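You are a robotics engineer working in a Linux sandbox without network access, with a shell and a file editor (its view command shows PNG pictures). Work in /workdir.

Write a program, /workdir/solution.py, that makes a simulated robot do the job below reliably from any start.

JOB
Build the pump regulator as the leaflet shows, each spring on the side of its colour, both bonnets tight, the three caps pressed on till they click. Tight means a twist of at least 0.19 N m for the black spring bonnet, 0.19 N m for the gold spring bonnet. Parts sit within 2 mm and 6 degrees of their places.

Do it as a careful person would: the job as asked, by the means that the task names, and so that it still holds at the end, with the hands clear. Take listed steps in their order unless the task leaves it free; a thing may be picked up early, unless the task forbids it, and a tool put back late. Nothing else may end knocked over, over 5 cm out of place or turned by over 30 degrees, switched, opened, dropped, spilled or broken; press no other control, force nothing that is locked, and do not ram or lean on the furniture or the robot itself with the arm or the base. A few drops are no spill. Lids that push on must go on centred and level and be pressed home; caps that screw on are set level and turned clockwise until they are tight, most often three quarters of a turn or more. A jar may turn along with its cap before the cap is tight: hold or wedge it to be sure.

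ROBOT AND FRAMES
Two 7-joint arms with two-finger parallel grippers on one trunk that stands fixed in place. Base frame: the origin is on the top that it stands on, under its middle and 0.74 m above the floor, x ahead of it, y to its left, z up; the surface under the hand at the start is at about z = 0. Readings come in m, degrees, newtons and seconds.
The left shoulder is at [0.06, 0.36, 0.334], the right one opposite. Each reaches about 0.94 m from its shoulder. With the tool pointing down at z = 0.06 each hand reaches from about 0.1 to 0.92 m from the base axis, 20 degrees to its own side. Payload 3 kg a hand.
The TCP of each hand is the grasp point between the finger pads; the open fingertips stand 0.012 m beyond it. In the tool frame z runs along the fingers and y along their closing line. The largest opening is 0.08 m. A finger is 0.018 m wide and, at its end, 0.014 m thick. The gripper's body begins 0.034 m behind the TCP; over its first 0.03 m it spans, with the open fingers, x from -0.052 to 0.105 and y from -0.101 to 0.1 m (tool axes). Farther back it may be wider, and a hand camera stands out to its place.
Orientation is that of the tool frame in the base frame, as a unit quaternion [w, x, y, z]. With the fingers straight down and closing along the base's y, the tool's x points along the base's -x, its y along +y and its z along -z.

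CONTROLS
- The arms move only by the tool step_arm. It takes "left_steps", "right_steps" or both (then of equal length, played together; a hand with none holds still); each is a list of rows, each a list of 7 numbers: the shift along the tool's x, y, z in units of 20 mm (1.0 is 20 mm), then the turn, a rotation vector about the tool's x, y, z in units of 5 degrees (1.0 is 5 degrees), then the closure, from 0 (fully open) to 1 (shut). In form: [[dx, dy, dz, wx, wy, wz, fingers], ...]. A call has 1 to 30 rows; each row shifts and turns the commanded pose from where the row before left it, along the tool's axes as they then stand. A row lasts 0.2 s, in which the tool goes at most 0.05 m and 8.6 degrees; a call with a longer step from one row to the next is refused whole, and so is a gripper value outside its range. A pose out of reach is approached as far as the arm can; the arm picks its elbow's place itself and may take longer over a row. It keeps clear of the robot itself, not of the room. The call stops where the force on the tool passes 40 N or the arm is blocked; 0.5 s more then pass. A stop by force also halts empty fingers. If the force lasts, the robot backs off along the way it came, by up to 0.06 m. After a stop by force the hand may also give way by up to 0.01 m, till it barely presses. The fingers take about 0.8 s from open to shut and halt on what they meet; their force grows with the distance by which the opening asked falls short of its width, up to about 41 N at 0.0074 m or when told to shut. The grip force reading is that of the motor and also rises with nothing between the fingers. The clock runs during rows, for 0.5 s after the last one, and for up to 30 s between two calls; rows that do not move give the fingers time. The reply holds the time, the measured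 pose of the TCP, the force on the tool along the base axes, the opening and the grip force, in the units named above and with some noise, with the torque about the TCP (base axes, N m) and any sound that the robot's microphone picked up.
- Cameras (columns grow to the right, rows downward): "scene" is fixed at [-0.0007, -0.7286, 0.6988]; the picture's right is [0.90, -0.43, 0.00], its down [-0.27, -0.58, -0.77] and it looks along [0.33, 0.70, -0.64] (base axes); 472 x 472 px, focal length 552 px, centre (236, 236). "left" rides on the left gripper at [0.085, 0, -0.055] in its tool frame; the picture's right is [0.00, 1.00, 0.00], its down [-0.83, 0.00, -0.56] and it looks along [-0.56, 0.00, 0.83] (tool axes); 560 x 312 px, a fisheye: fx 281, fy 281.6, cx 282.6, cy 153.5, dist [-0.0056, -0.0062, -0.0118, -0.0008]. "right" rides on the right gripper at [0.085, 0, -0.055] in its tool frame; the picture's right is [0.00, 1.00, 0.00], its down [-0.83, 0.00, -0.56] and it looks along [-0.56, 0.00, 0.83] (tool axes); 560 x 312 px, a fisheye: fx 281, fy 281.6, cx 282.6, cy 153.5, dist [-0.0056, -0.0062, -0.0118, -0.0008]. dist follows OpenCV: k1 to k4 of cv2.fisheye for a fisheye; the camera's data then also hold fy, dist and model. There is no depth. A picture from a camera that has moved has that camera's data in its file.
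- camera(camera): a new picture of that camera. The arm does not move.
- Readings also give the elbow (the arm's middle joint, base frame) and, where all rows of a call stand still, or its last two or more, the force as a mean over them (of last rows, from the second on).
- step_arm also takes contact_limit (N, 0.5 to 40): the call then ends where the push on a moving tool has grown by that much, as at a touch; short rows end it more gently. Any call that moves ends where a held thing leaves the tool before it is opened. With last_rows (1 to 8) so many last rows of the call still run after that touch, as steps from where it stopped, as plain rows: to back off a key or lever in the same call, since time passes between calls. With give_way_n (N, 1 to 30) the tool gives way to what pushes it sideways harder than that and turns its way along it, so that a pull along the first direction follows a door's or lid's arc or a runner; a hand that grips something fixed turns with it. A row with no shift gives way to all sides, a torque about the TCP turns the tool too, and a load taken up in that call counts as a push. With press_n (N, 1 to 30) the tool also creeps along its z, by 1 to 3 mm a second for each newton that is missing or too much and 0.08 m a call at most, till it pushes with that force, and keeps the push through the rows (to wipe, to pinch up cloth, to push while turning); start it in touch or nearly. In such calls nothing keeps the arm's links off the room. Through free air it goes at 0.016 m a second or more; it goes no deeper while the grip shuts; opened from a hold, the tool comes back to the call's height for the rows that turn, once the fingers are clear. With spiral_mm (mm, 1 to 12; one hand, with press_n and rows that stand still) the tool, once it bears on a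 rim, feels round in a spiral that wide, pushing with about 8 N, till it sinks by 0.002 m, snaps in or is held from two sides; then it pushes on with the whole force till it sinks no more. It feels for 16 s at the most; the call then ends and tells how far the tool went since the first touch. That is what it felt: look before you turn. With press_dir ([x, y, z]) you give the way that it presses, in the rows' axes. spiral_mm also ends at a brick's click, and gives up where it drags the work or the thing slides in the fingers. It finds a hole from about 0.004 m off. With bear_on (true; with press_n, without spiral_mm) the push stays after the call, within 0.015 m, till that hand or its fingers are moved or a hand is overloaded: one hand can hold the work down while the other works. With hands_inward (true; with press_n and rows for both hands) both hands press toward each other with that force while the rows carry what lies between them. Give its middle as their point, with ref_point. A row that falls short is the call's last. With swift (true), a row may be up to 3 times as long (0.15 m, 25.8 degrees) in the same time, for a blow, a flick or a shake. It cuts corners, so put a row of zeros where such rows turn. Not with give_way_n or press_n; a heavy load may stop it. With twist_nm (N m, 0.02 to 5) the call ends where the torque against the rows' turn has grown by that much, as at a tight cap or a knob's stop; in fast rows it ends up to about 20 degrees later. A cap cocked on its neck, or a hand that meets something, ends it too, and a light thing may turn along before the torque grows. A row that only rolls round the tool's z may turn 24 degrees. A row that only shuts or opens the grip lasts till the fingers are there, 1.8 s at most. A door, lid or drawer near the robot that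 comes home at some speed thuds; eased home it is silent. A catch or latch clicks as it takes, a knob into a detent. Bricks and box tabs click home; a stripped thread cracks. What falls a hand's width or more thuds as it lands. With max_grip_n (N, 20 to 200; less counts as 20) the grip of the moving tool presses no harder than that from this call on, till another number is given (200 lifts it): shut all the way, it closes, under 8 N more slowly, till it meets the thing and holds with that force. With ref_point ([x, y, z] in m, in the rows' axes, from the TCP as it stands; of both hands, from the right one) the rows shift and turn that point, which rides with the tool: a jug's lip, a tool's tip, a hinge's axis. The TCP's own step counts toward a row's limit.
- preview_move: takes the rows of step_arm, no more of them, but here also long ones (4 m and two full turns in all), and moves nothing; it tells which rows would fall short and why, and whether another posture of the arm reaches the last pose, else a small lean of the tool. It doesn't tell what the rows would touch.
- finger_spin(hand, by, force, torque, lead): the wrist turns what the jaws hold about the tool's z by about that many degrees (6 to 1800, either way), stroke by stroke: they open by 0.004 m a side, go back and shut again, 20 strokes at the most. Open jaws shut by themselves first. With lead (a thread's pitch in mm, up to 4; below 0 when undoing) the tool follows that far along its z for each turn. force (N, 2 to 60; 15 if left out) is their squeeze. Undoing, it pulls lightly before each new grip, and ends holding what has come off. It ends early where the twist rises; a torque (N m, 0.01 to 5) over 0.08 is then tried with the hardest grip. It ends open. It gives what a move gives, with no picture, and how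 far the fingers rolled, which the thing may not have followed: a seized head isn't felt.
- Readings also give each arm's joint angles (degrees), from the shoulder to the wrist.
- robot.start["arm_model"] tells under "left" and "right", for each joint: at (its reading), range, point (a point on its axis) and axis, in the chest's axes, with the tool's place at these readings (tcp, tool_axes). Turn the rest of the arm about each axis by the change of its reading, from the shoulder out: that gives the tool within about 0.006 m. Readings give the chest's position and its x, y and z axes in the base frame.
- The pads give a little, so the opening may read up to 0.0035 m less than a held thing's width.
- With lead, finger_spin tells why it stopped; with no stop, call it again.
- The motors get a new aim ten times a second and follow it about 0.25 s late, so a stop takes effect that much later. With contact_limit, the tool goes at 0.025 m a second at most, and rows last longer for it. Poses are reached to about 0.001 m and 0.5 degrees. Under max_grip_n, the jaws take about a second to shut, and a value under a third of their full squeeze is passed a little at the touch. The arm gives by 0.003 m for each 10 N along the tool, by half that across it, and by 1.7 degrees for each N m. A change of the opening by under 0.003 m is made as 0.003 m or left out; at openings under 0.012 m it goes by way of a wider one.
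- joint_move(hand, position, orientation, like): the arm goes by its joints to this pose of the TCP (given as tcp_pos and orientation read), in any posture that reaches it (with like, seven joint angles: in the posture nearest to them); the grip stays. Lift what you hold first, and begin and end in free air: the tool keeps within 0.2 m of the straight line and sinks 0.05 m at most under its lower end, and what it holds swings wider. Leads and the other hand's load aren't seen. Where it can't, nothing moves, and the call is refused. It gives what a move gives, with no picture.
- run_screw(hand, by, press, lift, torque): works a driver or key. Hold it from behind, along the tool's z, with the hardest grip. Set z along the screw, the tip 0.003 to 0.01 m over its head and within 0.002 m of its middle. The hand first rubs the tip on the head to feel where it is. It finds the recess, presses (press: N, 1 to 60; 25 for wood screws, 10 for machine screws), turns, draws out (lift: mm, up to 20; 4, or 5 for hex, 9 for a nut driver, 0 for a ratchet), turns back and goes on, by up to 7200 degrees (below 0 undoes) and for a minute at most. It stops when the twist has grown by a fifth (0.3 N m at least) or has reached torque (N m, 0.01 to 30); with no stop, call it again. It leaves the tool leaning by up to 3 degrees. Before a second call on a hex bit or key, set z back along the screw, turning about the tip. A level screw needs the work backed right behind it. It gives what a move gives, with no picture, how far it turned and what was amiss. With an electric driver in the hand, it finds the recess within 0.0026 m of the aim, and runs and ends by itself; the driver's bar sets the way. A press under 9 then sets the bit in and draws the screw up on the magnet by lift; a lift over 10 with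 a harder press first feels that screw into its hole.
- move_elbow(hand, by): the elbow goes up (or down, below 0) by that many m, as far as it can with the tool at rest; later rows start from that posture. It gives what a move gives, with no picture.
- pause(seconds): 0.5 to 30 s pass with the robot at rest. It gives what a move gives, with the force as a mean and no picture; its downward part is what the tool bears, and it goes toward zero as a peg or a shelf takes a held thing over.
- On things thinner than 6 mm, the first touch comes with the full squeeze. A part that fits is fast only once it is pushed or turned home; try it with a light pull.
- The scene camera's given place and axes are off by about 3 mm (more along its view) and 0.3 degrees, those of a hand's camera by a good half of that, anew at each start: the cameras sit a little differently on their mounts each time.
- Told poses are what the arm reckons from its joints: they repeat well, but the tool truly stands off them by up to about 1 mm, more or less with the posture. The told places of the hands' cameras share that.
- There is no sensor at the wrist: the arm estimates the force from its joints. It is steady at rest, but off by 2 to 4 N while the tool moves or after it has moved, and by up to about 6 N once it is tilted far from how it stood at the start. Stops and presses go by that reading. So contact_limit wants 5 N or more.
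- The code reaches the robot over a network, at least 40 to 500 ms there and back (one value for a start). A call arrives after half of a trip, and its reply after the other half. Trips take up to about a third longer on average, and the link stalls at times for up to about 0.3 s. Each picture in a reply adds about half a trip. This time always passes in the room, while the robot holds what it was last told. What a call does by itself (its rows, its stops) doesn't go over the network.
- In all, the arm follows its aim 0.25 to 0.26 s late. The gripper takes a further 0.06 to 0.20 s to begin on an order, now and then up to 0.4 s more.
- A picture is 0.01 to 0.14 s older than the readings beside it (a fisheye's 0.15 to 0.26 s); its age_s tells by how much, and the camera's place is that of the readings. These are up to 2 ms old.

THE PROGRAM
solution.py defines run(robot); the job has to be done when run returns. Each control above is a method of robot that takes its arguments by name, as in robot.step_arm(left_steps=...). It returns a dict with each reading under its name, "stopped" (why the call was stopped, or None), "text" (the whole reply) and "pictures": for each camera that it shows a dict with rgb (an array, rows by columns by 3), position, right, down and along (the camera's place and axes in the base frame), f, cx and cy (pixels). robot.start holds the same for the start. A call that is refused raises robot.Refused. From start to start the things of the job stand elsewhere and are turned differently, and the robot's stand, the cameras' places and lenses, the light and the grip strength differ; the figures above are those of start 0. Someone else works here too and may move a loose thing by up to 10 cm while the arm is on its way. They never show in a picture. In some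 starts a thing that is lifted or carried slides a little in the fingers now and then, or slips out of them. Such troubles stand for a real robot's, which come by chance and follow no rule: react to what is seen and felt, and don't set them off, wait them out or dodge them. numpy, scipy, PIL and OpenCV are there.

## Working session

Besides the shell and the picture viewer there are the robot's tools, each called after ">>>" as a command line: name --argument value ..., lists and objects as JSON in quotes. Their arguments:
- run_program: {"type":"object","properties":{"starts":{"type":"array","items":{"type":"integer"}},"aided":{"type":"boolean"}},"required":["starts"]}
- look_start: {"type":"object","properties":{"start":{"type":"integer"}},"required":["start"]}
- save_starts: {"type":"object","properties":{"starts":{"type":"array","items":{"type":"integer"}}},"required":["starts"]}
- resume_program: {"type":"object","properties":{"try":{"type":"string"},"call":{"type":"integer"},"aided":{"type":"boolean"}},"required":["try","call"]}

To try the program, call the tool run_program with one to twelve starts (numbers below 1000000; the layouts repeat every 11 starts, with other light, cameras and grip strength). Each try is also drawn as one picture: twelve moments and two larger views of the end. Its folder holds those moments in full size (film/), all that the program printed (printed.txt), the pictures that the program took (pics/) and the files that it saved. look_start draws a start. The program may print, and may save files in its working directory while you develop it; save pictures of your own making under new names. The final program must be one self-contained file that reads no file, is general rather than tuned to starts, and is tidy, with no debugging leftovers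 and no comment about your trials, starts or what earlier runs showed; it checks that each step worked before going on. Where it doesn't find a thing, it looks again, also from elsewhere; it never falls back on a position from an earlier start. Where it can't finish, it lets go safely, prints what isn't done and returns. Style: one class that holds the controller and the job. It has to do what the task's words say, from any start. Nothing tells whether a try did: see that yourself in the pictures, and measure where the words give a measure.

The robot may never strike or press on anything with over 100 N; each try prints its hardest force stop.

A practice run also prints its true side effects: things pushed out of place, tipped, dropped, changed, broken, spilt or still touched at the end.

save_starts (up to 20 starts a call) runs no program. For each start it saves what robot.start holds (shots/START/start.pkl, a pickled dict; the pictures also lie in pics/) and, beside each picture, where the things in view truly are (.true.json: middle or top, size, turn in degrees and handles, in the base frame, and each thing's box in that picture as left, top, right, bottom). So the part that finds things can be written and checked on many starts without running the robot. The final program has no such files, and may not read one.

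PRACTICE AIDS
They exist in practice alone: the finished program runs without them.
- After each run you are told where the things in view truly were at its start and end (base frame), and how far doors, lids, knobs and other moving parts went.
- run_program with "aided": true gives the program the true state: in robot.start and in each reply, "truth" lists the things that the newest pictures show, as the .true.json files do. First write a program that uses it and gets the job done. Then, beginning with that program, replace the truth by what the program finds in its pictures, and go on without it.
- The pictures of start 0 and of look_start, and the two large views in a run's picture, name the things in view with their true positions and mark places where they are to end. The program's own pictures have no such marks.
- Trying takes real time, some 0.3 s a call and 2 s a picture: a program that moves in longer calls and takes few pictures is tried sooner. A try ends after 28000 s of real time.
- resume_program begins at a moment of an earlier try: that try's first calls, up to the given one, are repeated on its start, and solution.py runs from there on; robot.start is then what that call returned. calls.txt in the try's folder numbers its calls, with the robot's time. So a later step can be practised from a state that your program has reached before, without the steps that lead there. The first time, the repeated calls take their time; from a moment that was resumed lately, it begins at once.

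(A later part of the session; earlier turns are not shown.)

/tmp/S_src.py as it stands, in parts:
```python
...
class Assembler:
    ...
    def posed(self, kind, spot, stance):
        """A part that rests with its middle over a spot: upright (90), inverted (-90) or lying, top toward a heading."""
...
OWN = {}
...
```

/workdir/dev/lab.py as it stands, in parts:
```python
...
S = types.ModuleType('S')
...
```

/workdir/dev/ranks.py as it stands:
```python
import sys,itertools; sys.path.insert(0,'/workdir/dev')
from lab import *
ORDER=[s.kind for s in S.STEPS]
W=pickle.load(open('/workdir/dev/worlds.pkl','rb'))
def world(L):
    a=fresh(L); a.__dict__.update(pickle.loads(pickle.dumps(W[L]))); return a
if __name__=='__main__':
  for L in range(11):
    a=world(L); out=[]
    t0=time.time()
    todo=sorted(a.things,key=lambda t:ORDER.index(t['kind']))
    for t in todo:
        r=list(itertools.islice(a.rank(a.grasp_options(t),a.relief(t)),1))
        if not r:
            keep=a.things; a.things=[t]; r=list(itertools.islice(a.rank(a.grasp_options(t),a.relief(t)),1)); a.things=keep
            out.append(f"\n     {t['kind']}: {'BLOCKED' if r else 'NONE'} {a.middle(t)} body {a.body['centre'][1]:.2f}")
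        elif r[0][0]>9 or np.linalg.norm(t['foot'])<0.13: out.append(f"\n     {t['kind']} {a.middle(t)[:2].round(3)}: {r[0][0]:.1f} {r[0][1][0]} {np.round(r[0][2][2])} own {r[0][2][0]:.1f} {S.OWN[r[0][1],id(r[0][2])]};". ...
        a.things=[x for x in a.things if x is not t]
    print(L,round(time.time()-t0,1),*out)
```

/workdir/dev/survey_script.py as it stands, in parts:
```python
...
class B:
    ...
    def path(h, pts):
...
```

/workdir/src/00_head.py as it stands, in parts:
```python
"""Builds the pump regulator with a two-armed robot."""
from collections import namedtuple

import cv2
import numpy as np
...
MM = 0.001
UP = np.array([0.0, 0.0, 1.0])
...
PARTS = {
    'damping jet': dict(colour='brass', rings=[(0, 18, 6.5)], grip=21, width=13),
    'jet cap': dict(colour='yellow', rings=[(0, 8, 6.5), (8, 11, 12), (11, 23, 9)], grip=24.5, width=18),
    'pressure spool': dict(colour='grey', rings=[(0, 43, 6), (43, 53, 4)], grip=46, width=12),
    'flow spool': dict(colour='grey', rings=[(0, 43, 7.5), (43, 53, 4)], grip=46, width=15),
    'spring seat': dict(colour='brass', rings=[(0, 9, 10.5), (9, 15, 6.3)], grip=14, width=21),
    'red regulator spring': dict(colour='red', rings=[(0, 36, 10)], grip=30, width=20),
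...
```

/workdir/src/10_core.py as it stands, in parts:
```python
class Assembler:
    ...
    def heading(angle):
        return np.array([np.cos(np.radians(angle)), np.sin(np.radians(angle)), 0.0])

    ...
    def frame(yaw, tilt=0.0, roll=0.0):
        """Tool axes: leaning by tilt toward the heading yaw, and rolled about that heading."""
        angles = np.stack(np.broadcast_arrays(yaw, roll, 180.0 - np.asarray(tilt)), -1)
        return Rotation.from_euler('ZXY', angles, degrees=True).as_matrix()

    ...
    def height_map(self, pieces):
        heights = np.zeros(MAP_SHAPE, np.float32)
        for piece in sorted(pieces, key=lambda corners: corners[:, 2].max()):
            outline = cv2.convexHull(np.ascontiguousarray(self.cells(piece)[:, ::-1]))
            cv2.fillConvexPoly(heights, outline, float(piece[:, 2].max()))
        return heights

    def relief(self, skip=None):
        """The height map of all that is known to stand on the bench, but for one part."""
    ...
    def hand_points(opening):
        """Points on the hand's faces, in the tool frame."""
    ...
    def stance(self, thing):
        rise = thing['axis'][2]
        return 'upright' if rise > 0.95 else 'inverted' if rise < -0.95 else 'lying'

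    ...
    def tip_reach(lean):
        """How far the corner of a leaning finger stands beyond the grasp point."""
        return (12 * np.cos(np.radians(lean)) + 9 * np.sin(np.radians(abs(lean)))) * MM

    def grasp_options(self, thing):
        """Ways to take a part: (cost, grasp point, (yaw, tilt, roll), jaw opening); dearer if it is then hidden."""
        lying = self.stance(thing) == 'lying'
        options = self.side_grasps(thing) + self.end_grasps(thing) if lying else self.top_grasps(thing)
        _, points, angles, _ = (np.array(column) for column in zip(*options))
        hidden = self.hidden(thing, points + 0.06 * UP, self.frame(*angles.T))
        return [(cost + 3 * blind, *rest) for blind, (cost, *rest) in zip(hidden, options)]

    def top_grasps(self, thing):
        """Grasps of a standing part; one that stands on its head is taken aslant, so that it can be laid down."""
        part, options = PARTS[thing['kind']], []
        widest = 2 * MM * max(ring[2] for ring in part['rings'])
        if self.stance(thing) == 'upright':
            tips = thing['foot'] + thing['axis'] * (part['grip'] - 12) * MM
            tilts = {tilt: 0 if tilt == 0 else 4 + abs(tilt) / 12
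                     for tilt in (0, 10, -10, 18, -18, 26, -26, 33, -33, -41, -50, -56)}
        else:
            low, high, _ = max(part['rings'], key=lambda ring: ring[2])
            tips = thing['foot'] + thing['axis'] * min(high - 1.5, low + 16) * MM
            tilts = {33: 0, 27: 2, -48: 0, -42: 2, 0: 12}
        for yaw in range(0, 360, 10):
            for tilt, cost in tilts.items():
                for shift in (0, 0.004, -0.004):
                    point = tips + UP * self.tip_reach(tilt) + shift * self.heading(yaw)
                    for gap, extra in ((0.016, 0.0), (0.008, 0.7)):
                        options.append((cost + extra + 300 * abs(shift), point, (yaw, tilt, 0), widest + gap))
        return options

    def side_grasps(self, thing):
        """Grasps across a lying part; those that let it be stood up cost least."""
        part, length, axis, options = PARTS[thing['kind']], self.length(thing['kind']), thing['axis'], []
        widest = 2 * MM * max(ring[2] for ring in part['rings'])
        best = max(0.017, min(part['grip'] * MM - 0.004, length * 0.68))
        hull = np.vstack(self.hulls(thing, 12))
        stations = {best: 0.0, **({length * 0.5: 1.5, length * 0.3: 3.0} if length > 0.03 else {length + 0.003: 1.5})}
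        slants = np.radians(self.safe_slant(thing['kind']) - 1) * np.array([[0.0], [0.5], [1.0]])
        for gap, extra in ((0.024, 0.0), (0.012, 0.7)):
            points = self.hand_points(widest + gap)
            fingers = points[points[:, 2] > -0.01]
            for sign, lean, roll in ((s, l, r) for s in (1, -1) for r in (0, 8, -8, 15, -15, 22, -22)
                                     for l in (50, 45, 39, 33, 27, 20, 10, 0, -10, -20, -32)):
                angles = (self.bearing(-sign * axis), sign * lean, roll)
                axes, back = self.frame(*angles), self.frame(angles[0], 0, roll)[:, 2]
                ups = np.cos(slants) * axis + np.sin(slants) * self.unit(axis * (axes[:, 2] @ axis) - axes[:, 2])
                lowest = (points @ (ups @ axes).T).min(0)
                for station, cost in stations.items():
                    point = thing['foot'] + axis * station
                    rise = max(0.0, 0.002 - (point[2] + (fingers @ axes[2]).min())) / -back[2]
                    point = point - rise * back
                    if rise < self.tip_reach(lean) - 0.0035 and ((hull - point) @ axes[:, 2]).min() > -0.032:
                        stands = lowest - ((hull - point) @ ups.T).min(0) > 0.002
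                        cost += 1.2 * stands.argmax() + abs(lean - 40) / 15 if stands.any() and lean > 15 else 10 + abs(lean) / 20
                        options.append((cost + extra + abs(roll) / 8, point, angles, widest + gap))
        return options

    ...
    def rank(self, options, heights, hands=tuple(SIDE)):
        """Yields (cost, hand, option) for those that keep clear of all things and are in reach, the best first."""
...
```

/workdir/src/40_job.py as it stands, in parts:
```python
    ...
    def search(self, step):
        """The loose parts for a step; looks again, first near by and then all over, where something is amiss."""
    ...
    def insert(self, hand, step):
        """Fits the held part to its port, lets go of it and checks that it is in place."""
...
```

```bash
cd /workdir && for r in 026_start44 026_start42 027_start51 027_start46 027_start47; do sed -e 's/np.float64//g; s/np.float32//g' runs/$r/log.txt | grep -B1 -E "spiral sunk 3" | python3 -c "
import sys,re
for l in sys.stdin:
    m=re.search(r'(peck|spiral).*sunk (\S+).* F \[([^\]]*)\].* t (\S+)',l)
    if m: print(m.group(1),m.group(2),'F',m.group(3),'t',m.group(4),end='\n' if m.group(1)=='spiral' else ' -> ')
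"; done; grep -A1 "spiral sunk 3" runs/026_start44/log.txt | sed -n 2p | cut -c1-600
python3 - <<'E'
s=open('/workdir/src/10_core.py').read()
def rep(a,b):
    global s
    assert s.count(a)==1,(s.count(a),a)
    s=s.replace(a,b)
old=s[s.index("    def top_grasps(self, thing):"):s.index("    def side_grasps(self, thing):")]
rep(old,'''    def tips_height(self, thing, tilt):
        """How high over the bench the fingertips take a standing part, the hand clear of the bench; or None."""
        part = PARTS[thing['kind']]
        if self.stance(thing) == 'inverted':
            low, high, _ = max(part['rings'], key=lambda ring: ring[2])
            return thing['foot'][2] - min(high - 1.5, low + 16) * MM
        lowest = (self.hand_points(0.04) @ self.frame(0.0, tilt)[2]).min() + self.tip_reach(tilt)
        least = max(part['grip'] - 12, (0.002 - lowest - thing['foot'][2]) / MM)
        for tips in np.arange(least, part['rings'][-1][1], 0.5):
            if max((radius, high) for _, high, radius in part['rings'] if high > tips - 1)[1] >= tips + 4:
                return thing['foot'][2] + tips * MM
        return None

    def top_grasps(self, thing):
        """Grasps of a standing part; one that stands on its head is taken aslant, so that it can be laid down."""
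        widest, options = 2 * MM * max(ring[2] for ring in PARTS[thing['kind']]['rings']), []
        tilts = {33: 0, 27: 2, -48: 0, -42: 2, 0: 12}
        if self.stance(thing) == 'upright':
            tilts = {tilt: 4 * bool(tilt) + abs(tilt) / 12
                     for tilt in (0, 10, -10, 18, -18, 26, -26, 33, -33, 39, -41, -50, -56, -62)}
        for tilt, cost in tilts.items():
            tips = self.tips_height(thing, tilt)
            for yaw, shift in product(range(0, 360, 10), (0, 0.004, -0.004)) if tips else ():
                point = thing['foot'] * [1, 1, 0] + (tips + self.tip_reach(tilt)) * UP
                point += (shift + 0.003 * (tilt < -45)) * self.heading(yaw)
                options += [(cost + extra + 300 * abs(shift), point, (yaw, tilt, 0), widest + gap)
                            for gap, extra in ((0.016, 0.0), (0.008, 0.7))]
        return options

''')
open('/workdir/src/10_core.py','w').write(s)
s=open('/workdir/src/00_head.py').read()
rep("from collections import namedtuple\n","from collections import namedtuple\nfrom itertools import product\n")
open('/workdir/src/00_head.py','w').write(s)
E
cat > /tmp/t.py <<'E'
import sys,itertools; sys.path.insert(0,'/workdir/dev')
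from ranks import *
a=world(1)
for k in S.PARTS:
    t=a.posed(k,np.array([.3,.3,0]),'upright')
    print(k.ljust(24),[None if h is None else round(h*1000,1) for h in (a.tips_height(t,tl) for tl in (0,18,33,39,-33,-41,-50,-56,-62))].__repr__().replace('np.float64',''))
t=[t for t in a.things if t['kind']=='spring seat' and t['foot'][0]<0.1][0]
for r in itertools.islice(a.rank(a.grasp_options(t),a.relief(t)),400):
    if abs(r[2][2][1])>35 and r[2][3]>0.03: print(f"   {r[0]:.1f} {r[1]} {r[2][1]} {np.round(r[2][2])} {r[2][3]:.3f} own {r[2][0]:.1f} {S.OWN[r[1],id(r[2])]}".replace('np.float64',''))
E
python3 /tmp/t.py | head -40
```

```text
peck 3.0 F  0.9 -0.5 -1.  t 361.6 -> spiral 34.9 F  0.6  0.1 -0.9 t 376.7
peck 2.2 F -0.8 -1.3  1.1 t 430.8 -> spiral 34.5 F -0.9 -1.7  0.3 t 436.1
peck 1.7 F  0.   1.6 -2.9 t 266.0 -> spiral 35.1 F  1.4 -0.1 -1.4 t 276.1
peck 2.9 F  2.3 -0.2 -0.6 t 304.0 -> spiral 34.8 F  0.1 -0.1 -1.2 t 312.9
peck 3.2 F -0.8 -0.6  0.1 t 364.3 -> spiral 34.8 F  0.2  0.4 -0.6 t 368.8
peck 2.8 F  2.6  1.4 -1.2 t 468.2 -> spiral 34.2 F  1.6  0.7 -0.1 t 476.2
peck 3.0 F -2.4 -1.1  2.  t 386.2 -> spiral 35.1 F -1.9  0.4  1.  t 394.0
    ['the left tool went since the first touch: [-0.0005, -0.0003, 0.0]', 'stopped in row 2 (left hand): it sank and bears again, or is held from two sides; the commanded pose is now the measured one']
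damping jet              [(9.0), (9.0), (9.0), (9.5), (9.0), (9.0), (9.0), (9.0), None]
jet cap                  [(12.5), (12.5), (12.5), (12.5), (12.5), (12.5), (12.5), (12.5), (15.0)]
pressure spool           [(34.0), (34.0), (34.0), (34.0), (34.0), (34.0), (34.0), (34.0), (34.0)]
flow spool               [(34.0), (34.0), (34.0), (34.0), (34.0), (34.0), (34.0), (34.0), (34.0)]
spring seat              [(2.0), (2.0), (2.0), (10.5), (2.0), (2.0), (2.0), (10.2), None]
red regulator spring     [(18.0), (18.0), (18.0), (18.0), (18.0), (18.0), (18.0), (18.0), (18.0)]
green regulator spring   [(18.0), (18.0), (18.0), (18.0), (18.0), (18.0), (18.0), (18.0), (18.0)]
spring guide             [(13.0), (13.0), (13.0), (13.0), (13.0), (13.0), (13.0), (13.0), (15.0)]
black spring bonnet      [(52.0), (52.0), (52.0), (52.0), (52.0), (52.0), (52.0), (52.0), (52.0)]
gold spring bonnet       [(52.0), (52.0), (52.0), (52.0), (52.0), (52.0), (52.0), (52.0), (52.0)]
red tamper cap           [(5.0), (5.0), (5.0), (9.5), (5.0), (5.0), (5.0), (7.7), None]
green tamper cap         [(5.0), (5.0), (5.0), (9.5), (5.0), (5.0), (5.0), (7.7), None]
   12.4 right [0.0881 0.2448 0.0255] [130  39   0] 0.037 own 7.2 ((0.007), (0.0), 27)
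   13.6 right [0.0907 0.2418 0.0255] [130  39   0] 0.037 own 8.4 ((0.007), (0.0), 27)
   13.9 right [0.0901 0.2414 0.0255] [120  39   0] 0.037 own 8.4 ((0.007), (0.0), 16)
   14.4 right [0.0881 0.2448 0.0255] [120  39   0] 0.037 own 7.2 ((0.004), (0.0), 16)
   14.9 right [0.0895 0.2411 0.0255] [110  39   0] 0.037 own 8.4 ((0.007), (0.003), 9)
   15.1 right [0.0904 0.2429 0.0244] [320 -56   0] 0.037 own 8.7 ((0.007), (0.0), 46)
   15.4 right [0.0856 0.2479 0.0255] [130  39   0] 0.037 own 8.4 ((0.004), (0.0), 27)
   15.4 right [0.0881 0.2448 0.0255] [140  39   0] 0.037 own 7.2 ((0.004), (0.0), 42)
   15.6 right [0.0861 0.2483 0.0255] [120  39   0] 0.037 own 8.4 ((0.004), (0.0), 17)
   15.7 left [0.0901 0.2425 0.0166] [310 -50   0] 0.037 own 8.2 ((0.007), (0.0), 6)
   15.8 left [0.0901 0.2425 0.0244] [310 -56   0] 0.037 own 8.7 ((0.007), (0.0), 10)
   15.8 left [0.0904 0.2429 0.0244] [320 -56   0] 0.037 own 8.7 ((0.007), (0.0), 9)
   16.1 left [0.0926 0.2395 0.0244] [310 -56   0] 0.037 own 9.9 ((0.011), (0.0), 10)
   16.2 left [0.0875 0.2456 0.0244] [310 -56   0] 0.037 own 9.9 ((0.007), (0.0), 9)
   16.2 right [0.0881 0.2448 0.0255] [110  39   0] 0.037 own 7.2 ((0.004), (0.003), 9)
   16.3 right [0.0935 0.2403 0.0244] [320 -56   0] 0.037 own 9.9 ((0.007), (0.0), 46)
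   16.3 right [0.0942 0.2413 0.0244] [330 -56   0] 0.037 own 9.9 ((0.007), (0.0), 51)
   16.6 right [0.0851 0.2474 0.0255] [140  39   0] 0.037 own 8.4 ((0.004), (0.0), 42)
   16.6 right [0.0912 0.2423 0.0255] [140  39   0] 0.037 own 8.4 ((0.007), (0.0), 42)
   16.8 right [0.0907 0.2433 0.0244] [330 -56   0] 0.037 own 8.7 ((0.004), (0.0), 51)
   17.0 left [0.0935 0.2403 0.0244] [320 -56   0] 0.037 own 9.9 ((0.007), (0.0), 9)
   17.1 left [0.0942 0.2413 0.0244] [330 -56   0] 0.037 own 9.9 ((0.007), (0.0), 8)
   17.3 left [0.0896 0.2422 0.0166] [300 -50   0] 0.037 own 8.2 ((0.007), (0.0), 7)
   17.4 left [0.0896 0.2422 0.0244] [300 -56   0] 0.037 own 8.7 ((0.007), (0.0), 10)
   17.5 right [0.0935 0.2403 0.0166] [320 -50   0] 0.037 own 9.4 ((0.007), (0.0), 45)
   17.5 right [0.0942 0.2413 0.0166] [330 -50   0] 0.037 own 9.4 ((0.007), (0.0), 51)
   17.7 left [0.0907 0.2433 0.0244] [330 -56   0] 0.037 own 8.7 ((0.004), (0.0), 8)
   18.0 right [0.0874 0.2455 0.0244] [320 -56   0] 0.037 own 9.9 ((0.004), (0.0), 45)
```

```bash
cd /workdir && wc -l src/*.py && cat src/00_head.py src/10_core.py
```

```text
    86 src/00_head.py
   584 src/10_core.py
   205 src/20_see.py
   284 src/30_find.py
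   465 src/40_job.py
    35 src/99_dev.py
    15 src/exp1.py
    33 src/exp2.py
    24 src/exp3.py
    22 src/exp4.py
    23 src/exp5.py
    51 src/exp6.py
   162 src/proto.py
  1989 total
"""Builds the pump regulator with a two-armed robot."""
from collections import namedtuple
from itertools import product

import cv2
import numpy as np
from scipy.spatial.transform import Rotation

MM = 0.001
UP = np.array([0.0, 0.0, 1.0])
ORIGIN = dict(centre=np.zeros(3), yaw=0.0)
SIDE = {'left': 1, 'right': -1}

# Parts are turned shapes: (from, to, radius) along the axis, in mm from the foot.
# 'grip' is the height of the grasp point over the foot, 'width' what the jaws then hold.
PARTS = {
    'damping jet': dict(colour='brass', rings=[(0, 18, 6.5)], grip=21, width=13),
    'jet cap': dict(colour='yellow', rings=[(0, 8, 6.5), (8, 11, 12), (11, 23, 9)], grip=24.5, width=18),
    'pressure spool': dict(colour='grey', rings=[(0, 43, 6), (43, 53, 4)], grip=46, width=12),
    'flow spool': dict(colour='grey', rings=[(0, 43, 7.5), (43, 53, 4)], grip=46, width=15),
    'spring seat': dict(colour='brass', rings=[(0, 9, 10.5), (9, 15, 6.3)], grip=14, width=21),
    'red regulator spring': dict(colour='red', rings=[(0, 36, 10)], grip=30, width=20),
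    'green regulator spring': dict(colour='green', rings=[(0, 36, 10)], grip=30, width=20),
    'spring guide': dict(colour='grey', rings=[(0, 12, 6.3), (12, 21, 10.5)], grip=25, width=21),
    'black spring bonnet': dict(colour='grey', rings=[(0, 47, 16.5), (47, 73, 17.5), (73, 84, 6)], grip=64, width=35),
    'gold spring bonnet': dict(colour='brass', rings=[(0, 47, 18.5), (47, 73, 19.5), (73, 84, 8)], grip=64, width=39),
    'red tamper cap': dict(colour='red', rings=[(0, 18, 10.5)], grip=17, width=21),
    'green tamper cap': dict(colour='green', rings=[(0, 18, 12.5)], grip=17, width=25),
}

# The leaflet's steps: the part, its port (1 red, 0 middle, -1 green), how it is fitted, and four heights of its foot
# in mm: where it meets what it goes into, where it is surely in, how low the hand may bring it, and where it ends.
Step = namedtuple('Step', 'kind side fitting rim inside low rest')
STEPS = [Step('damping jet', 0, 'sunk', 68, 63.5, 60, 39),
         Step('jet cap', 0, 'snapped', 68, 65, 56, 59),
         Step('pressure spool', 1, 'sunk', 78, 51, 47, 35),
         Step('flow spool', -1, 'sunk', 78, 51, 47, 35),
         Step('spring seat', 1, 'laid', 88, 82.5, 75, 78),
         Step('spring seat', -1, 'laid', 88, 82.5, 75, 78),
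         Step('red regulator spring', 1, 'laid', 93, 90.2, 84, 87),
         Step('green regulator spring', -1, 'laid', 93, 90.2, 84, 87),
         Step('spring guide', 1, 'laid', 123, 116.5, 108, 111),
         Step('spring guide', -1, 'laid', 123, 116.5, 108, 111),
         Step('black spring bonnet', 1, 'screwed', 132, 81, 70, 67),
         Step('gold spring bonnet', -1, 'screwed', 132, 81, 70, 67),
         Step('red tamper cap', 1, 'snapped', 151, 144.5, 136, 139),
         Step('green tamper cap', -1, 'snapped', 151, 144.5, 136, 139)]
# How far, in mm, the parts that have to be made fast stand over their places before that.
STANDOFF = {'snapped': 2, 'screwed': 6}
# Where, in mm along the tool's x and y, a part is tried in its opening: with a feeling spiral, or by touch alone.
WIDE_AIMS = [(0, 0), (2, 0), (-2, 0)]
FINE_AIMS = [(0, 0), (-1.3, 0), (1.3, 0), (0, 0), (0, 1.2), (0, -1.2), (-2.6, 0), (2.6, 0),
             (-1.5, 1.2), (-1.5, -1.2), (1.5, 1.2), (1.5, -1.2)]
# The twist, in N m, to which the bonnets are run down; their pitch in mm; the least turn, in degrees, that seats one.
TWIST, PITCH, LEAST_TURN = 0.3, 1.5, 900

# Stations of the left hand (x, y, z, yaw); the right one mirrors them. It looks at the bench from those of SURVEY.
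READY, PARKED = (0.44, 0.44, 0.36, 0), (0.15, 0.83, 0.38, 45)
SURVEY = [(0.39, 0.42, 0.27, 0), (0.33, 0.24, 0.21, 70), (0.36, 0.12, 0.27, 0), (0.27, 0.13, 0.21, -90),
          (0.27, 0.13, 0.21, -160), (0.34, 0.12, 0.27, -175), (0.4, 0.42, 0.27, -175), (0.38, 0.4, 0.21, -90)]
# Where each hand looks at the body from: the port, the height and the yaw.
CLOSE_UPS = [(0, 0.135, -175), (0, 0.135, -90), (1, 0.15, 0), (-1, 0.15, 0)]

# The hand as prisms, in mm in the tool frame: half the width along y, and the outline in x and z.
HAND = [(103, [(-21, -34), (21, -34), (32, -95), (32, -112), (-32, -112), (-32, -95)]),
        (19, [(-28, -43), (-53, -43), (-53, -83), (-28, -83)]),
        (8, [(28, -86), (76, -65), (80, -74), (30, -97)]),
        (18, [(95, -48), (110, -70), (90, -84), (75, -62)]),
        (46, [(-46, -112), (46, -112), (46, -200), (-46, -200)])]
# The place of a hand's camera in the tool frame.
EYE = np.array([0.085, 0.0, -0.055])

# The part of the bench that is searched, in x and y.
BENCH = ((-0.04, 0.66), (-0.55, 0.64))
# The height map of the bench: its corner, its cell and its size in cells.
MAP_CORNER, MAP_CELL, MAP_SHAPE = np.array([-0.25, -0.95]), 0.002, (600, 950)
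MARGINS = (0.002, 0.004, 0.007, 0.011, 0.016)


# Colours as (red - green, green - blue) over brightness, in a picture balanced on the bench's own colour.
COLOURS = {'grey': (-0.075, -0.245), 'brass': (0.17, 0.34), 'yellow': (0.01, 0.72), 'red': (1.1, -0.13),
           'green': (-0.87, 0.43), 'blue': (-0.32, -0.93)}
# From how strong a tint on a pixel counts as showing a colour; blue is told from grey by its strength.
FAINTEST = {'grey': 0.078, 'brass': 0.19, 'yellow': 0.22, 'red': 0.22, 'green': 0.22}
# Fisheye pictures are redrawn as those of a pinhole camera with this size and focal length.
VIEW_SIZE, VIEW_FOCUS = np.array([800, 400]), 300.0


class Assembler:
    """The controller of both arms and the job."""

    class Failed(Exception):
        """A step could not be done."""

    class Upset(Exception):
        """Something is not as it was thought to be, so the step begins again."""

    def __init__(self, robot):
        self.robot = robot
        self.now = robot.start
        self.closure = {hand: 0.0 for hand in SIDE}
        self.chain = {hand: self.read_chain(hand) for hand in SIDE}
        self.own = self.height_map(self.own_pieces())
        self.own_maps = [self.swollen(self.own, 2 * margin) for margin in MARGINS]
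        self.cameras = {hand: dict(offset=np.zeros(3), turn=np.eye(3)) for hand in SIDE}
        self.bench = None
        self.things = []
        self.carriers = []
        self.body = None
        self.leaflet = None
        self.held = None
        self.active = None
        self.doubts = []
        self.doubted = []
        self.misjudged = []
        self.blocked = []
        self.unfit = []
        self.stale = False
        self.clicked = False

    # ---------------------------------------------------------------- geometry

    @staticmethod
    def unit(v):
        return v / np.linalg.norm(v, axis=-1, keepdims=True)

    @staticmethod
    def heading(angle):
        return np.array([np.cos(np.radians(angle)), np.sin(np.radians(angle)), 0.0])

    @staticmethod
    def bearing(v):
        return np.degrees(np.arctan2(v[..., 1], v[..., 0]))

    @staticmethod
    def wrap(angle, middle=0.0):
        return (angle - middle + 180) % 360 - 180 + middle

    @staticmethod
    def frame(yaw, tilt=0.0, roll=0.0):
        """Tool axes: leaning by tilt toward the heading yaw, and rolled about that heading."""
        angles = np.stack(np.broadcast_arrays(yaw, roll, 180.0 - np.asarray(tilt)), -1)
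        return Rotation.from_euler('ZXY', angles, degrees=True).as_matrix()

    def angles(self, axes):
        yaw, roll, pitch = Rotation.from_matrix(axes).as_euler('ZXY', degrees=True).T
        return yaw, self.wrap(180 - pitch), roll

    def across(self, axis):
        """Two directions at right angles to an axis."""
        u = self.unit(np.cross(axis, UP if abs(axis[2]) < 0.7 else [1.0, 0.0, 0.0]))
        return u, np.cross(axis, u)

    def circle(self, centre, axis, radius, count=24):
        u, v = self.across(axis)
        turn = np.arange(count)[:, None] * 2 * np.pi / count
        return centre + radius * (np.cos(turn) * u + np.sin(turn) * v)

    def hulls(self, thing, count=24):
        """The two rims of each cylinder that a part is made of, without what is sunk in a hole."""
        foot, axis, sunk = thing['foot'], thing['axis'], thing.get('sunk', 0)
        rim = self.circle(np.zeros(3), axis, MM, count)
        return [np.vstack([foot + axis * z * MM + radius * rim for z in (max(low, sunk), high)])
                for low, high, radius in PARTS[thing['kind']]['rings'] if high > sunk]

    @staticmethod
    def length(kind):
        return PARTS[kind]['rings'][-1][1] * MM

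    @staticmethod
    def balance(kind):
        """The height of a part's centre of mass over its foot."""
        low, high, radius = np.transpose(PARTS[kind]['rings'])
        return np.average((low + high) / 2, weights=(high - low) * radius ** 2) * MM

    def safe_slant(self, kind):
        """By how many degrees a part may lean when it is let go, and still come to stand."""
        return min(17.5, 0.7 * np.degrees(np.arctan(PARTS[kind]['rings'][0][2] * MM / self.balance(kind))))

    def middle(self, thing):
        return thing['foot'] + thing['axis'] * self.length(thing['kind']) / 2

    def block(self, place, x, y, z):
        """The corners of a box, given by its spans in mm about a place (centre and yaw)."""
        ahead, left = self.heading(place['yaw']), self.heading(place['yaw'] + 90)
        return np.array([place['centre'] + (a * ahead + b * left + c * UP) * MM for a in x for b in y for c in z])

    def port(self, side):
        """The foot of the body's red (1), middle (0) or green (-1) bore."""
        return self.body['centre'] + self.heading(self.body['yaw'] + 90) * side * 48 * MM

    # ---------------------------------------------------------------- kinematics

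    def read_chain(self, hand):
        model, chest = self.robot.start['arm_model'][hand], np.array(self.robot.start['chest position'])
        return dict(zero=np.radians(model['at']), limits=np.radians(model['range']),
                    points=np.array(model['point']) + chest, axes=self.unit(np.array(model['axis'])),
                    tcp=np.array(model['tcp']) + chest,
                    tool=Rotation.from_matrix(np.array(model['tool_axes']).T).as_matrix())

    def shoulder(self, hand):
        return self.chain[hand]['points'][0] * [1, 1, 0]

    def forward(self, hand, joints):
        """For rows of joint angles: the tool's pose and a point and the direction of each joint's axis."""
        chain = self.chain[hand]
        turn, shift = np.tile(np.eye(3), (len(joints), 1, 1)), np.zeros((len(joints), 3))
        points, axes = [], []
        for j in range(7):
            points.append(turn @ chain['points'][j] + shift)
            axes.append(turn @ chain['axes'][j])
            step = np.outer(joints[:, j] - chain['zero'][j], chain['axes'][j])
            turn = turn @ Rotation.from_rotvec(step).as_matrix()
            shift = points[-1] - turn @ chain['points'][j]
        return turn @ chain['tcp'] + shift, turn @ chain['tool'], np.stack(points, 1), np.stack(axes, 1)

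    def inverse(self, hand, places, frames):
        """Elbow-up joint angles for tool poses, and by how many degrees they keep off their limits."""
        limits, side = self.chain[hand]['limits'], SIDE[hand]
        azimuth = self.bearing(places - self.shoulder(hand))
        roll = self.wrap(side * (self.bearing(frames[:, :, 1]) - 90 - azimuth), -45)
        joints = np.tile([0.0, 10, 0, 135, 0, 35, 0], (len(places), 1))
        joints[:, 0], joints[:, 6] = -side * azimuth, roll
        joints = np.radians(joints)
        for _ in range(40):
            tcp, tool, points, axes = self.forward(hand, joints)
            twist = Rotation.from_matrix(frames @ tool.transpose(0, 2, 1)).as_rotvec()
            error = np.hstack([places - tcp, 0.3 * twist])
            slopes = np.concatenate([np.cross(axes, tcp[:, None] - points), 0.3 * axes], 2)
            gram = slopes.transpose(0, 2, 1) @ slopes + 2e-4 * np.eye(6)
            step = (slopes @ np.linalg.solve(gram, error[..., None]))[..., 0]
            step *= np.minimum(1, 0.3 / (np.abs(step).max(1, keepdims=True) + 1e-9))
            joints = np.clip(joints + step, limits[:, 0] + 0.02, limits[:, 1] - 0.02)
        slack = np.degrees(np.minimum(joints - limits[:, 0], limits[:, 1] - joints).min(1))
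        return joints, np.where(np.linalg.norm(error, axis=1) < 0.002, slack, -1.0)

    # ---------------------------------------------------------------- room to move

    @staticmethod
    def cells(points):
        index = np.round((points[..., :2] - MAP_CORNER) / MAP_CELL).astype(np.int32)
        return np.clip(index, 0, np.array(MAP_SHAPE) - 1)

    def at_points(self, heights, points):
        index = self.cells(points)
        return heights[index[..., 0], index[..., 1]]

    def column(self, centre, radius, top):
        return np.vstack([self.circle(centre + z * UP, UP, radius) for z in (0, top)])

    def own_pieces(self):
        """Convex pieces of the robot's post and of the feet of its arms."""
        pieces = [self.block(ORIGIN, (-120, 73), (-26, 26), (89, 108)), self.column(np.zeros(3), 0.05, 0.05),
                  self.column(np.zeros(3), 0.04, 0.09), self.column(np.array([-0.012, 0, 0]), 0.027, 0.45)]
        for hand in SIDE:
            foot = self.shoulder(hand)
            pieces += [self.block(dict(centre=foot, yaw=0.0), (-160, 0), (-97, 97), (0, 90)),
                       self.column(foot, 0.076, 0.14), self.column(foot, 0.06, 0.3)]
        return pieces

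    def fixed_pieces(self):
        """Convex pieces of the carriers and of the regulator's body."""
        pieces = [self.block(carrier, (-75, 75), (-20, 20), (0, 18)) for carrier in self.carriers]
        if self.body:
            pieces += [self.column(bolt, 0.007, 0.018) for bolt in self.block(self.body, (-35, 35), (-101, 101), (0,))]
            pieces += [self.block(self.body, (-45, 45), (-111, 111), (0, 10)),
                       self.block(self.body, (-28, 28), (-78, 78), (0, 68)),
                       self.column(self.port(1), 0.013, 0.078), self.column(self.port(-1), 0.013, 0.078)]
        return pieces

    def height_map(self, pieces):
        heights = np.zeros(MAP_SHAPE, np.float32)
        for piece in sorted(pieces, key=lambda corners: corners[:, 2].max()):
            outline = cv2.convexHull(np.ascontiguousarray(self.cells(piece)[:, ::-1]))
            cv2.fillConvexPoly(heights, outline, float(piece[:, 2].max()))
        return heights

    def relief(self, skip=None):
        """The height map of all that is known to stand on the bench, but for one part."""
        pieces = self.fixed_pieces()
        for thing in self.things:
            if thing is not skip:
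                pieces += self.hulls(thing)
        if self.leaflet:
< truncated lines 300-443 >
....vstack([points, *self.hulls(self.held)])
        wide = self.swollen(self.relief(), 0.016)
        cloud = places[:, None] + points @ frames.transpose(0, 2, 1)
        need = np.maximum(level, self.depth_in(np.maximum(wide, np.minimum(self.own_maps[-1], 0.15)), cloud) + 0.008)
        need = np.max([np.pad(need, 3, 'edge')[k:k + len(need)] for k in range(7)], 0)
        places[:, 2] = np.minimum(np.maximum.accumulate(need), np.maximum.accumulate(need[::-1])[::-1])
        places, frames = places[::3], frames[::3]
        joints, _ = self.inverse(hand, places, frames)
        places[:, 2] += max(0.0, self.depth_in(wide, self.arm_points(hand, joints)).max())
        return list(zip(places, frames)) + [(goal, goal_axes)]

    def reachable(self, hand, poses):
        try:
            reply = self.robot.preview_move(**{hand + '_steps': self.rows(hand, poses, 9.0, 179.0)})
        except self.robot.Refused:
            return False
        log('   preview', len(poses), reply['text'][:130].replace('\n', ' ')) if 'fall short' in reply['text'] else None
        return not any('fall short' in key for key in reply)

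    def travel(self, hand, goal, axes):
        """Takes the tool to a pose in free air."""
        poses = self.route(hand, goal, axes)
        stop = self.play(hand, self.rows(hand, poses, 0.03 if self.held else 0.045))
        miss = np.linalg.norm(self.pose(hand)[0] - goal)
        log('travel', hand, goal, np.round(self.angles(axes)), 'top', round(max(p[2] for p, _ in poses), 3), 'miss', round(miss, 4), stop, self.now[hand + '_joint angles'])
        return stop is None and miss < 0.012

    def swing(self, hand, x, y, z, yaw):
        """Goes by the joints to a pose high over the hand's own side, and arrives with the elbow up."""
        place, axes = np.array([x, SIDE[hand] * y, z]), self.frame(SIDE[hand] * yaw)
        joints = np.degrees(self.inverse(hand, place[None], axes[None])[0][0])
        try:
            self.note(self.robot.joint_move(hand=hand, position=place.tolist(), like=joints.tolist(),
                                            orientation=np.roll(Rotation.from_matrix(axes).as_quat(), 1).tolist()))
        except self.robot.Refused:
            self.travel(hand, place, axes)
        log('swing', hand, self.now[hand + '_joint angles'], self.now['stopped'], self.now['t'])

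    def retire(self, hand, station=READY):
        """Takes a hand up and out of the work, and on to a station."""
        for _ in range(2):
            if self.travel(hand, np.array(READY[:3]) * [1, SIDE[hand], 1], self.frame(0.0)):
                break
        self.swing(hand, *station)

    def use(self, hand):
        """Parks the other hand and brings this one out; straightens its arm if the elbow has drifted aside."""
        if self.active != hand:
            if self.active:
                self.retire(self.active, PARKED)
            self.active = hand
            self.body = self.cameras[hand].get('body', self.body)
            self.swing(hand, *READY)
        elif abs(self.now[hand + '_joint angles'][2]) > 40 and not self.held:
            self.retire(hand)

    # ---------------------------------------------------------------- grasps

    def stance(self, thing):
        rise = thing['axis'][2]
        return 'upright' if rise > 0.95 else 'inverted' if rise < -0.95 else 'lying'

    @staticmethod
    def tip_reach(lean):
        """How far the corner of a leaning finger stands beyond the grasp point."""
        return (12 * np.cos(np.radians(lean)) + 9 * np.sin(np.radians(abs(lean)))) * MM

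    def grasp_options(self, thing):
        """Ways to take a part: (cost, grasp point, (yaw, tilt, roll), jaw opening); dearer if it is then hidden."""
        lying = self.stance(thing) == 'lying'
        options = self.side_grasps(thing) + self.end_grasps(thing) if lying else self.top_grasps(thing)
        _, points, angles, _ = (np.array(column) for column in zip(*options))
        hidden = self.hidden(thing, points + 0.06 * UP, self.frame(*angles.T))
        return [(cost + 3 * blind, *rest) for blind, (cost, *rest) in zip(hidden, options)]

    def tips_height(self, thing, tilt):
        """How high over the bench the fingertips take a standing part, the hand clear of the bench; or None."""
        part = PARTS[thing['kind']]
        if self.stance(thing) == 'inverted':
            low, high, _ = max(part['rings'], key=lambda ring: ring[2])
            return thing['foot'][2] - min(high - 1.5, low + 16) * MM
        lowest = (self.hand_points(0.04) @ self.frame(0.0, tilt)[2]).min() + self.tip_reach(tilt)
        least = max(part['grip'] - 12, (0.002 - lowest - thing['foot'][2]) / MM)
        for tips in np.arange(least, part['rings'][-1][1], 0.5):
            if max((radius, high) for _, high, radius in part['rings'] if high > tips - 1)[1] >= tips + 4:
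                return thing['foot'][2] + tips * MM
        return None

    def top_grasps(self, thing):
        """Grasps of a standing part; one that stands on its head is taken aslant, so that it can be laid down."""
        widest, options = 2 * MM * max(ring[2] for ring in PARTS[thing['kind']]['rings']), []
        tilts = {33: 0, 27: 2, -48: 0, -42: 2, 0: 12}
        if self.stance(thing) == 'upright':
            tilts = {tilt: 4 * bool(tilt) + abs(tilt) / 12
                     for tilt in (0, 10, -10, 18, -18, 26, -26, 33, -33, 39, -41, -50, -56, -62)}
        for tilt, cost in tilts.items():
            tips = self.tips_height(thing, tilt)
            for yaw, shift in product(range(0, 360, 10), (0, 0.004, -0.004)) if tips else ():
                point = thing['foot'] * [1, 1, 0] + (tips + self.tip_reach(tilt)) * UP
                point += (shift + 0.003 * (tilt < -45)) * self.heading(yaw)
                options += [(cost + extra + 300 * abs(shift), point, (yaw, tilt, 0), widest + gap)
                            for gap, extra in ((0.016, 0.0), (0.008, 0.7))]
        return options

    def side_grasps(self, thing):
        """Grasps across a lying part; those that let it be stood up cost least."""
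        part, length, axis, options = PARTS[thing['kind']], self.length(thing['kind']), thing['axis'], []
        widest = 2 * MM * max(ring[2] for ring in part['rings'])
        best = max(0.017, min(part['grip'] * MM - 0.004, length * 0.68))
        hull = np.vstack(self.hulls(thing, 12))
        stations = {best: 0.0, **({length * 0.5: 1.5, length * 0.3: 3.0} if length > 0.03 else {length + 0.003: 1.5})}
        slants = np.radians(self.safe_slant(thing['kind']) - 1) * np.array([[0.0], [0.5], [1.0]])
        for gap, extra in ((0.024, 0.0), (0.012, 0.7)):
            points = self.hand_points(widest + gap)
            fingers = points[points[:, 2] > -0.01]
            for sign, lean, roll in ((s, l, r) for s in (1, -1) for r in (0, 8, -8, 15, -15, 22, -22)
                                     for l in (50, 45, 39, 33, 27, 20, 10, 0, -10, -20, -32)):
                angles = (self.bearing(-sign * axis), sign * lean, roll)
                axes, back = self.frame(*angles), self.frame(angles[0], 0, roll)[:, 2]
                ups = np.cos(slants) * axis + np.sin(slants) * self.unit(axis * (axes[:, 2] @ axis) - axes[:, 2])
                lowest = (points @ (ups @ axes).T).min(0)
                for station, cost in stations.items():
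                    point = thing['foot'] + axis * station
                    rise = max(0.0, 0.002 - (point[2] + (fingers @ axes[2]).min())) / -back[2]
                    point = point - rise * back
                    if rise < self.tip_reach(lean) - 0.0035 and ((hull - point) @ axes[:, 2]).min() > -0.032:
                        stands = lowest - ((hull - point) @ ups.T).min(0) > 0.002
                        cost += 1.2 * stands.argmax() + abs(lean - 40) / 15 if stands.any() and lean > 15 else 10 + abs(lean) / 20
                        options.append((cost + extra + abs(roll) / 8, point, angles, widest + gap))
        return options

    def end_grasps(self, thing):
        """Grasps from end to end of a lying part, good for carrying it elsewhere."""
        rings = PARTS[thing['kind']]['rings']
        span, tips = rings[-1][1] * MM, 0.002
        if span > 0.074:
            span, tips = rings[-1][0] * MM, self.middle(thing)[2] + (rings[-1][2] + 1.5) * MM
        centre = (thing['foot'] + thing['axis'] * span / 2) * [1, 1, 0]
        return [(13 + abs(tilt) / 10, centre + UP * (tips + self.tip_reach(tilt)),
                 (self.bearing(thing['axis']) + turn, tilt, 0), min(0.08, span + 0.014))
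                for turn in (90, -90) for tilt in (0, 10, -10, 20, -20, -30)]

    def rank(self, options, heights, hands=tuple(SIDE)):
        """Yields (cost, hand, option) for those that keep clear of all things and are in reach, the best first."""
        maps = [self.swollen(heights, margin) for margin in MARGINS]
        options, waiting = sorted(options, key=lambda option: option[0]), []
        for first in range(0, len(options), 300):
            waiting = sorted(waiting + self.rate(options[first:first + 300], maps, hands), key=lambda entry: entry[0])
            bound = options[first + 300][0] + 4 if first + 300 < len(options) else np.inf
            while waiting and waiting[0][0] <= bound:
                yield waiting.pop(0)

    def rate(self, options, maps, hands):
        places = np.array([option[1] for option in options])
        frames = self.frame(*np.transpose([option[2] for option in options]))
        openings = np.array([option[3] for option in options])
        ways = self.way_out(places, frames)
        room, own_room = np.zeros((2, len(options)))
        for opening in set(openings):
            chosen = openings == opening
            cloud = places[chosen, None] + self.hand_points(opening) @ frames[chosen].transpose(0, 2, 1)
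            room[chosen] = self.clearance(maps, cloud)
            under_plate = np.clip(0.085 - cloud[..., 2:], 0, 0.022) * (np.abs(cloud[..., 1:2]) < 0.036)
            own_room[chosen] = self.clearance(self.own_maps, cloud + under_plate * (ways[chosen, None] - UP))
        free, rated = np.flatnonzero((room > 0) & (own_room > 0)), []
        for hand in hands if len(free) else ():
            joints, slack = self.inverse(hand, places[free], frames[free])
            slack = np.minimum(slack, self.inverse(hand, (places + 0.06 * ways)[free], frames[free])[1])
            links = self.arm_points(hand, joints)
            crowding = (self.at_points(self.own, links) > links[..., 2]).mean(1)
            for k, spare, arm, crowded in zip(free, slack, self.clearance(maps, links), crowding):
                if spare > 0 and arm > 0.005:
                    cost = options[k][0] + 0.016 / room[k] + 0.016 / arm + 0.016 / own_room[k]
                    cost += 12 / (min(spare, 30) + 2) + 30 * crowded + (0.5 if hand != self.active else 0)
                    rated.append((cost, hand, options[k]))
                    OWN[hand, id(options[k])] = (own_room[k], round(crowded, 3), round(spare))
        return rated

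    def choose(self, options, heights, hands=tuple(SIDE), hover=0.06, suits=None, again=True):
        """The best option that suits and that the robot confirms, as (hand, point, axes, opening); or None."""
        refused, asked = list(self.blocked), 0
        for cost, hand, option in self.rank(options, heights, hands):
            _, point, angles, opening = option
            if any(hand == h and np.abs(self.wrap(np.subtract(angles, a))).max() < span
                   and np.linalg.norm(point - p) < 0.02 for h, p, a, span in refused):
                continue
            axes = self.frame(*angles)
            if not suits or suits(point, axes):
                self.use(hand)
                log('  try', round(cost, 1), hand, point, np.round(angles), opening, OWN[hand, id(option)])
                above = point + hover * self.way_out(point, axes)
                if self.reachable(hand, self.route(hand, above, axes) + [(point, axes)]):
                    log('chosen', 'after', len(refused))
                    return hand, point, axes, opening
                asked += 1
            refused.append((hand, point, angles, 5))
            if asked > 50:
                break
        if asked and again:
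            self.retire(self.active)
            return self.choose(options, heights, hands, hover, suits, False)
        return None

    def holding_tilt(self, rise):
        """The tool's tilts, from -80 to 80 degrees, and by how much each leaves the held axis off a rise."""
        tilts = np.arange(-80, 80.1, 0.25)
        up = self.frame(0.0, tilts)[:, 2] @ self.held['axis']
        return tilts, np.abs(np.degrees(np.arcsin(np.clip(up, -1, 1))) - rise)

    def resting_options(self, hand):
        """Ways to set the held part down on a free spot: upright if the hand allows it, else lying."""
        hull, points = np.vstack(self.hulls(self.held)), self.hand_points(self.opening(hand))
        tilts, askew = self.holding_tilt(90)
        ups = self.frame(0.0, tilts)[:, 2]
        heights = -(hull @ ups.T).min(0)
        possible = heights + (points @ ups.T).min(0) > 0.0012
        if askew[possible].min(initial=180) > self.safe_slant(self.held['kind']):
            askew = self.holding_tilt(0)[1]
        best = np.argmin(np.where(possible, askew + 0.01 * np.abs(tilts), 999))
        here, middle = self.pose(hand)[0], self.middle(self.held)
        standing = ups[best] @ self.held['axis'] > 0.9
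        free = self.swollen(np.maximum(self.relief(), self.own), 0.045 if standing else 0.075)
        spots = []
        for x in np.arange(0.14, 0.55, 0.035):
            for y in np.arange(-0.49, 0.5, 0.035):
                spot = np.array([x, y, 0.0])
                apart = min(np.linalg.norm(spot - self.port(side)) for side in (1, 0, -1))
                if (self.depth_in(free, spot[None] + MM * UP) < 0 and apart > 0.125
                        and np.linalg.norm(spot - self.shoulder(hand)) > 0.33):
                    stretch = max(0.0, np.linalg.norm(spot - self.shoulder(hand)) - 0.6)
                    spots.append((8 * np.linalg.norm((spot - here)[:2]) + 5 * apart + 25 * stretch, spot))
        options = []
        for cost, spot in sorted(spots, key=lambda entry: entry[0])[:60]:
            for yaw in range(0, 360, 30):
                point = spot - self.frame(yaw, tilts[best]) @ middle * [1, 1, 0] + heights[best] * UP
                options.append((cost, point, (yaw, tilts[best], 0), min(0.08, self.opening(hand) + 0.016)))
        return options

    def handy(self, thing, maps):
        """Tells whether a part would lie open to one of its best grasps."""
        options = sorted(self.grasp_options(thing), key=lambda option: -option[0])
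        best = {round(option[2][0] / 90) % 4: option for option in options if option[0] < options[-1][0] + 2}
        return any(cost < option[0] + 6 for cost, _, option in self.rate(list(best.values()), maps, SIDE))
```

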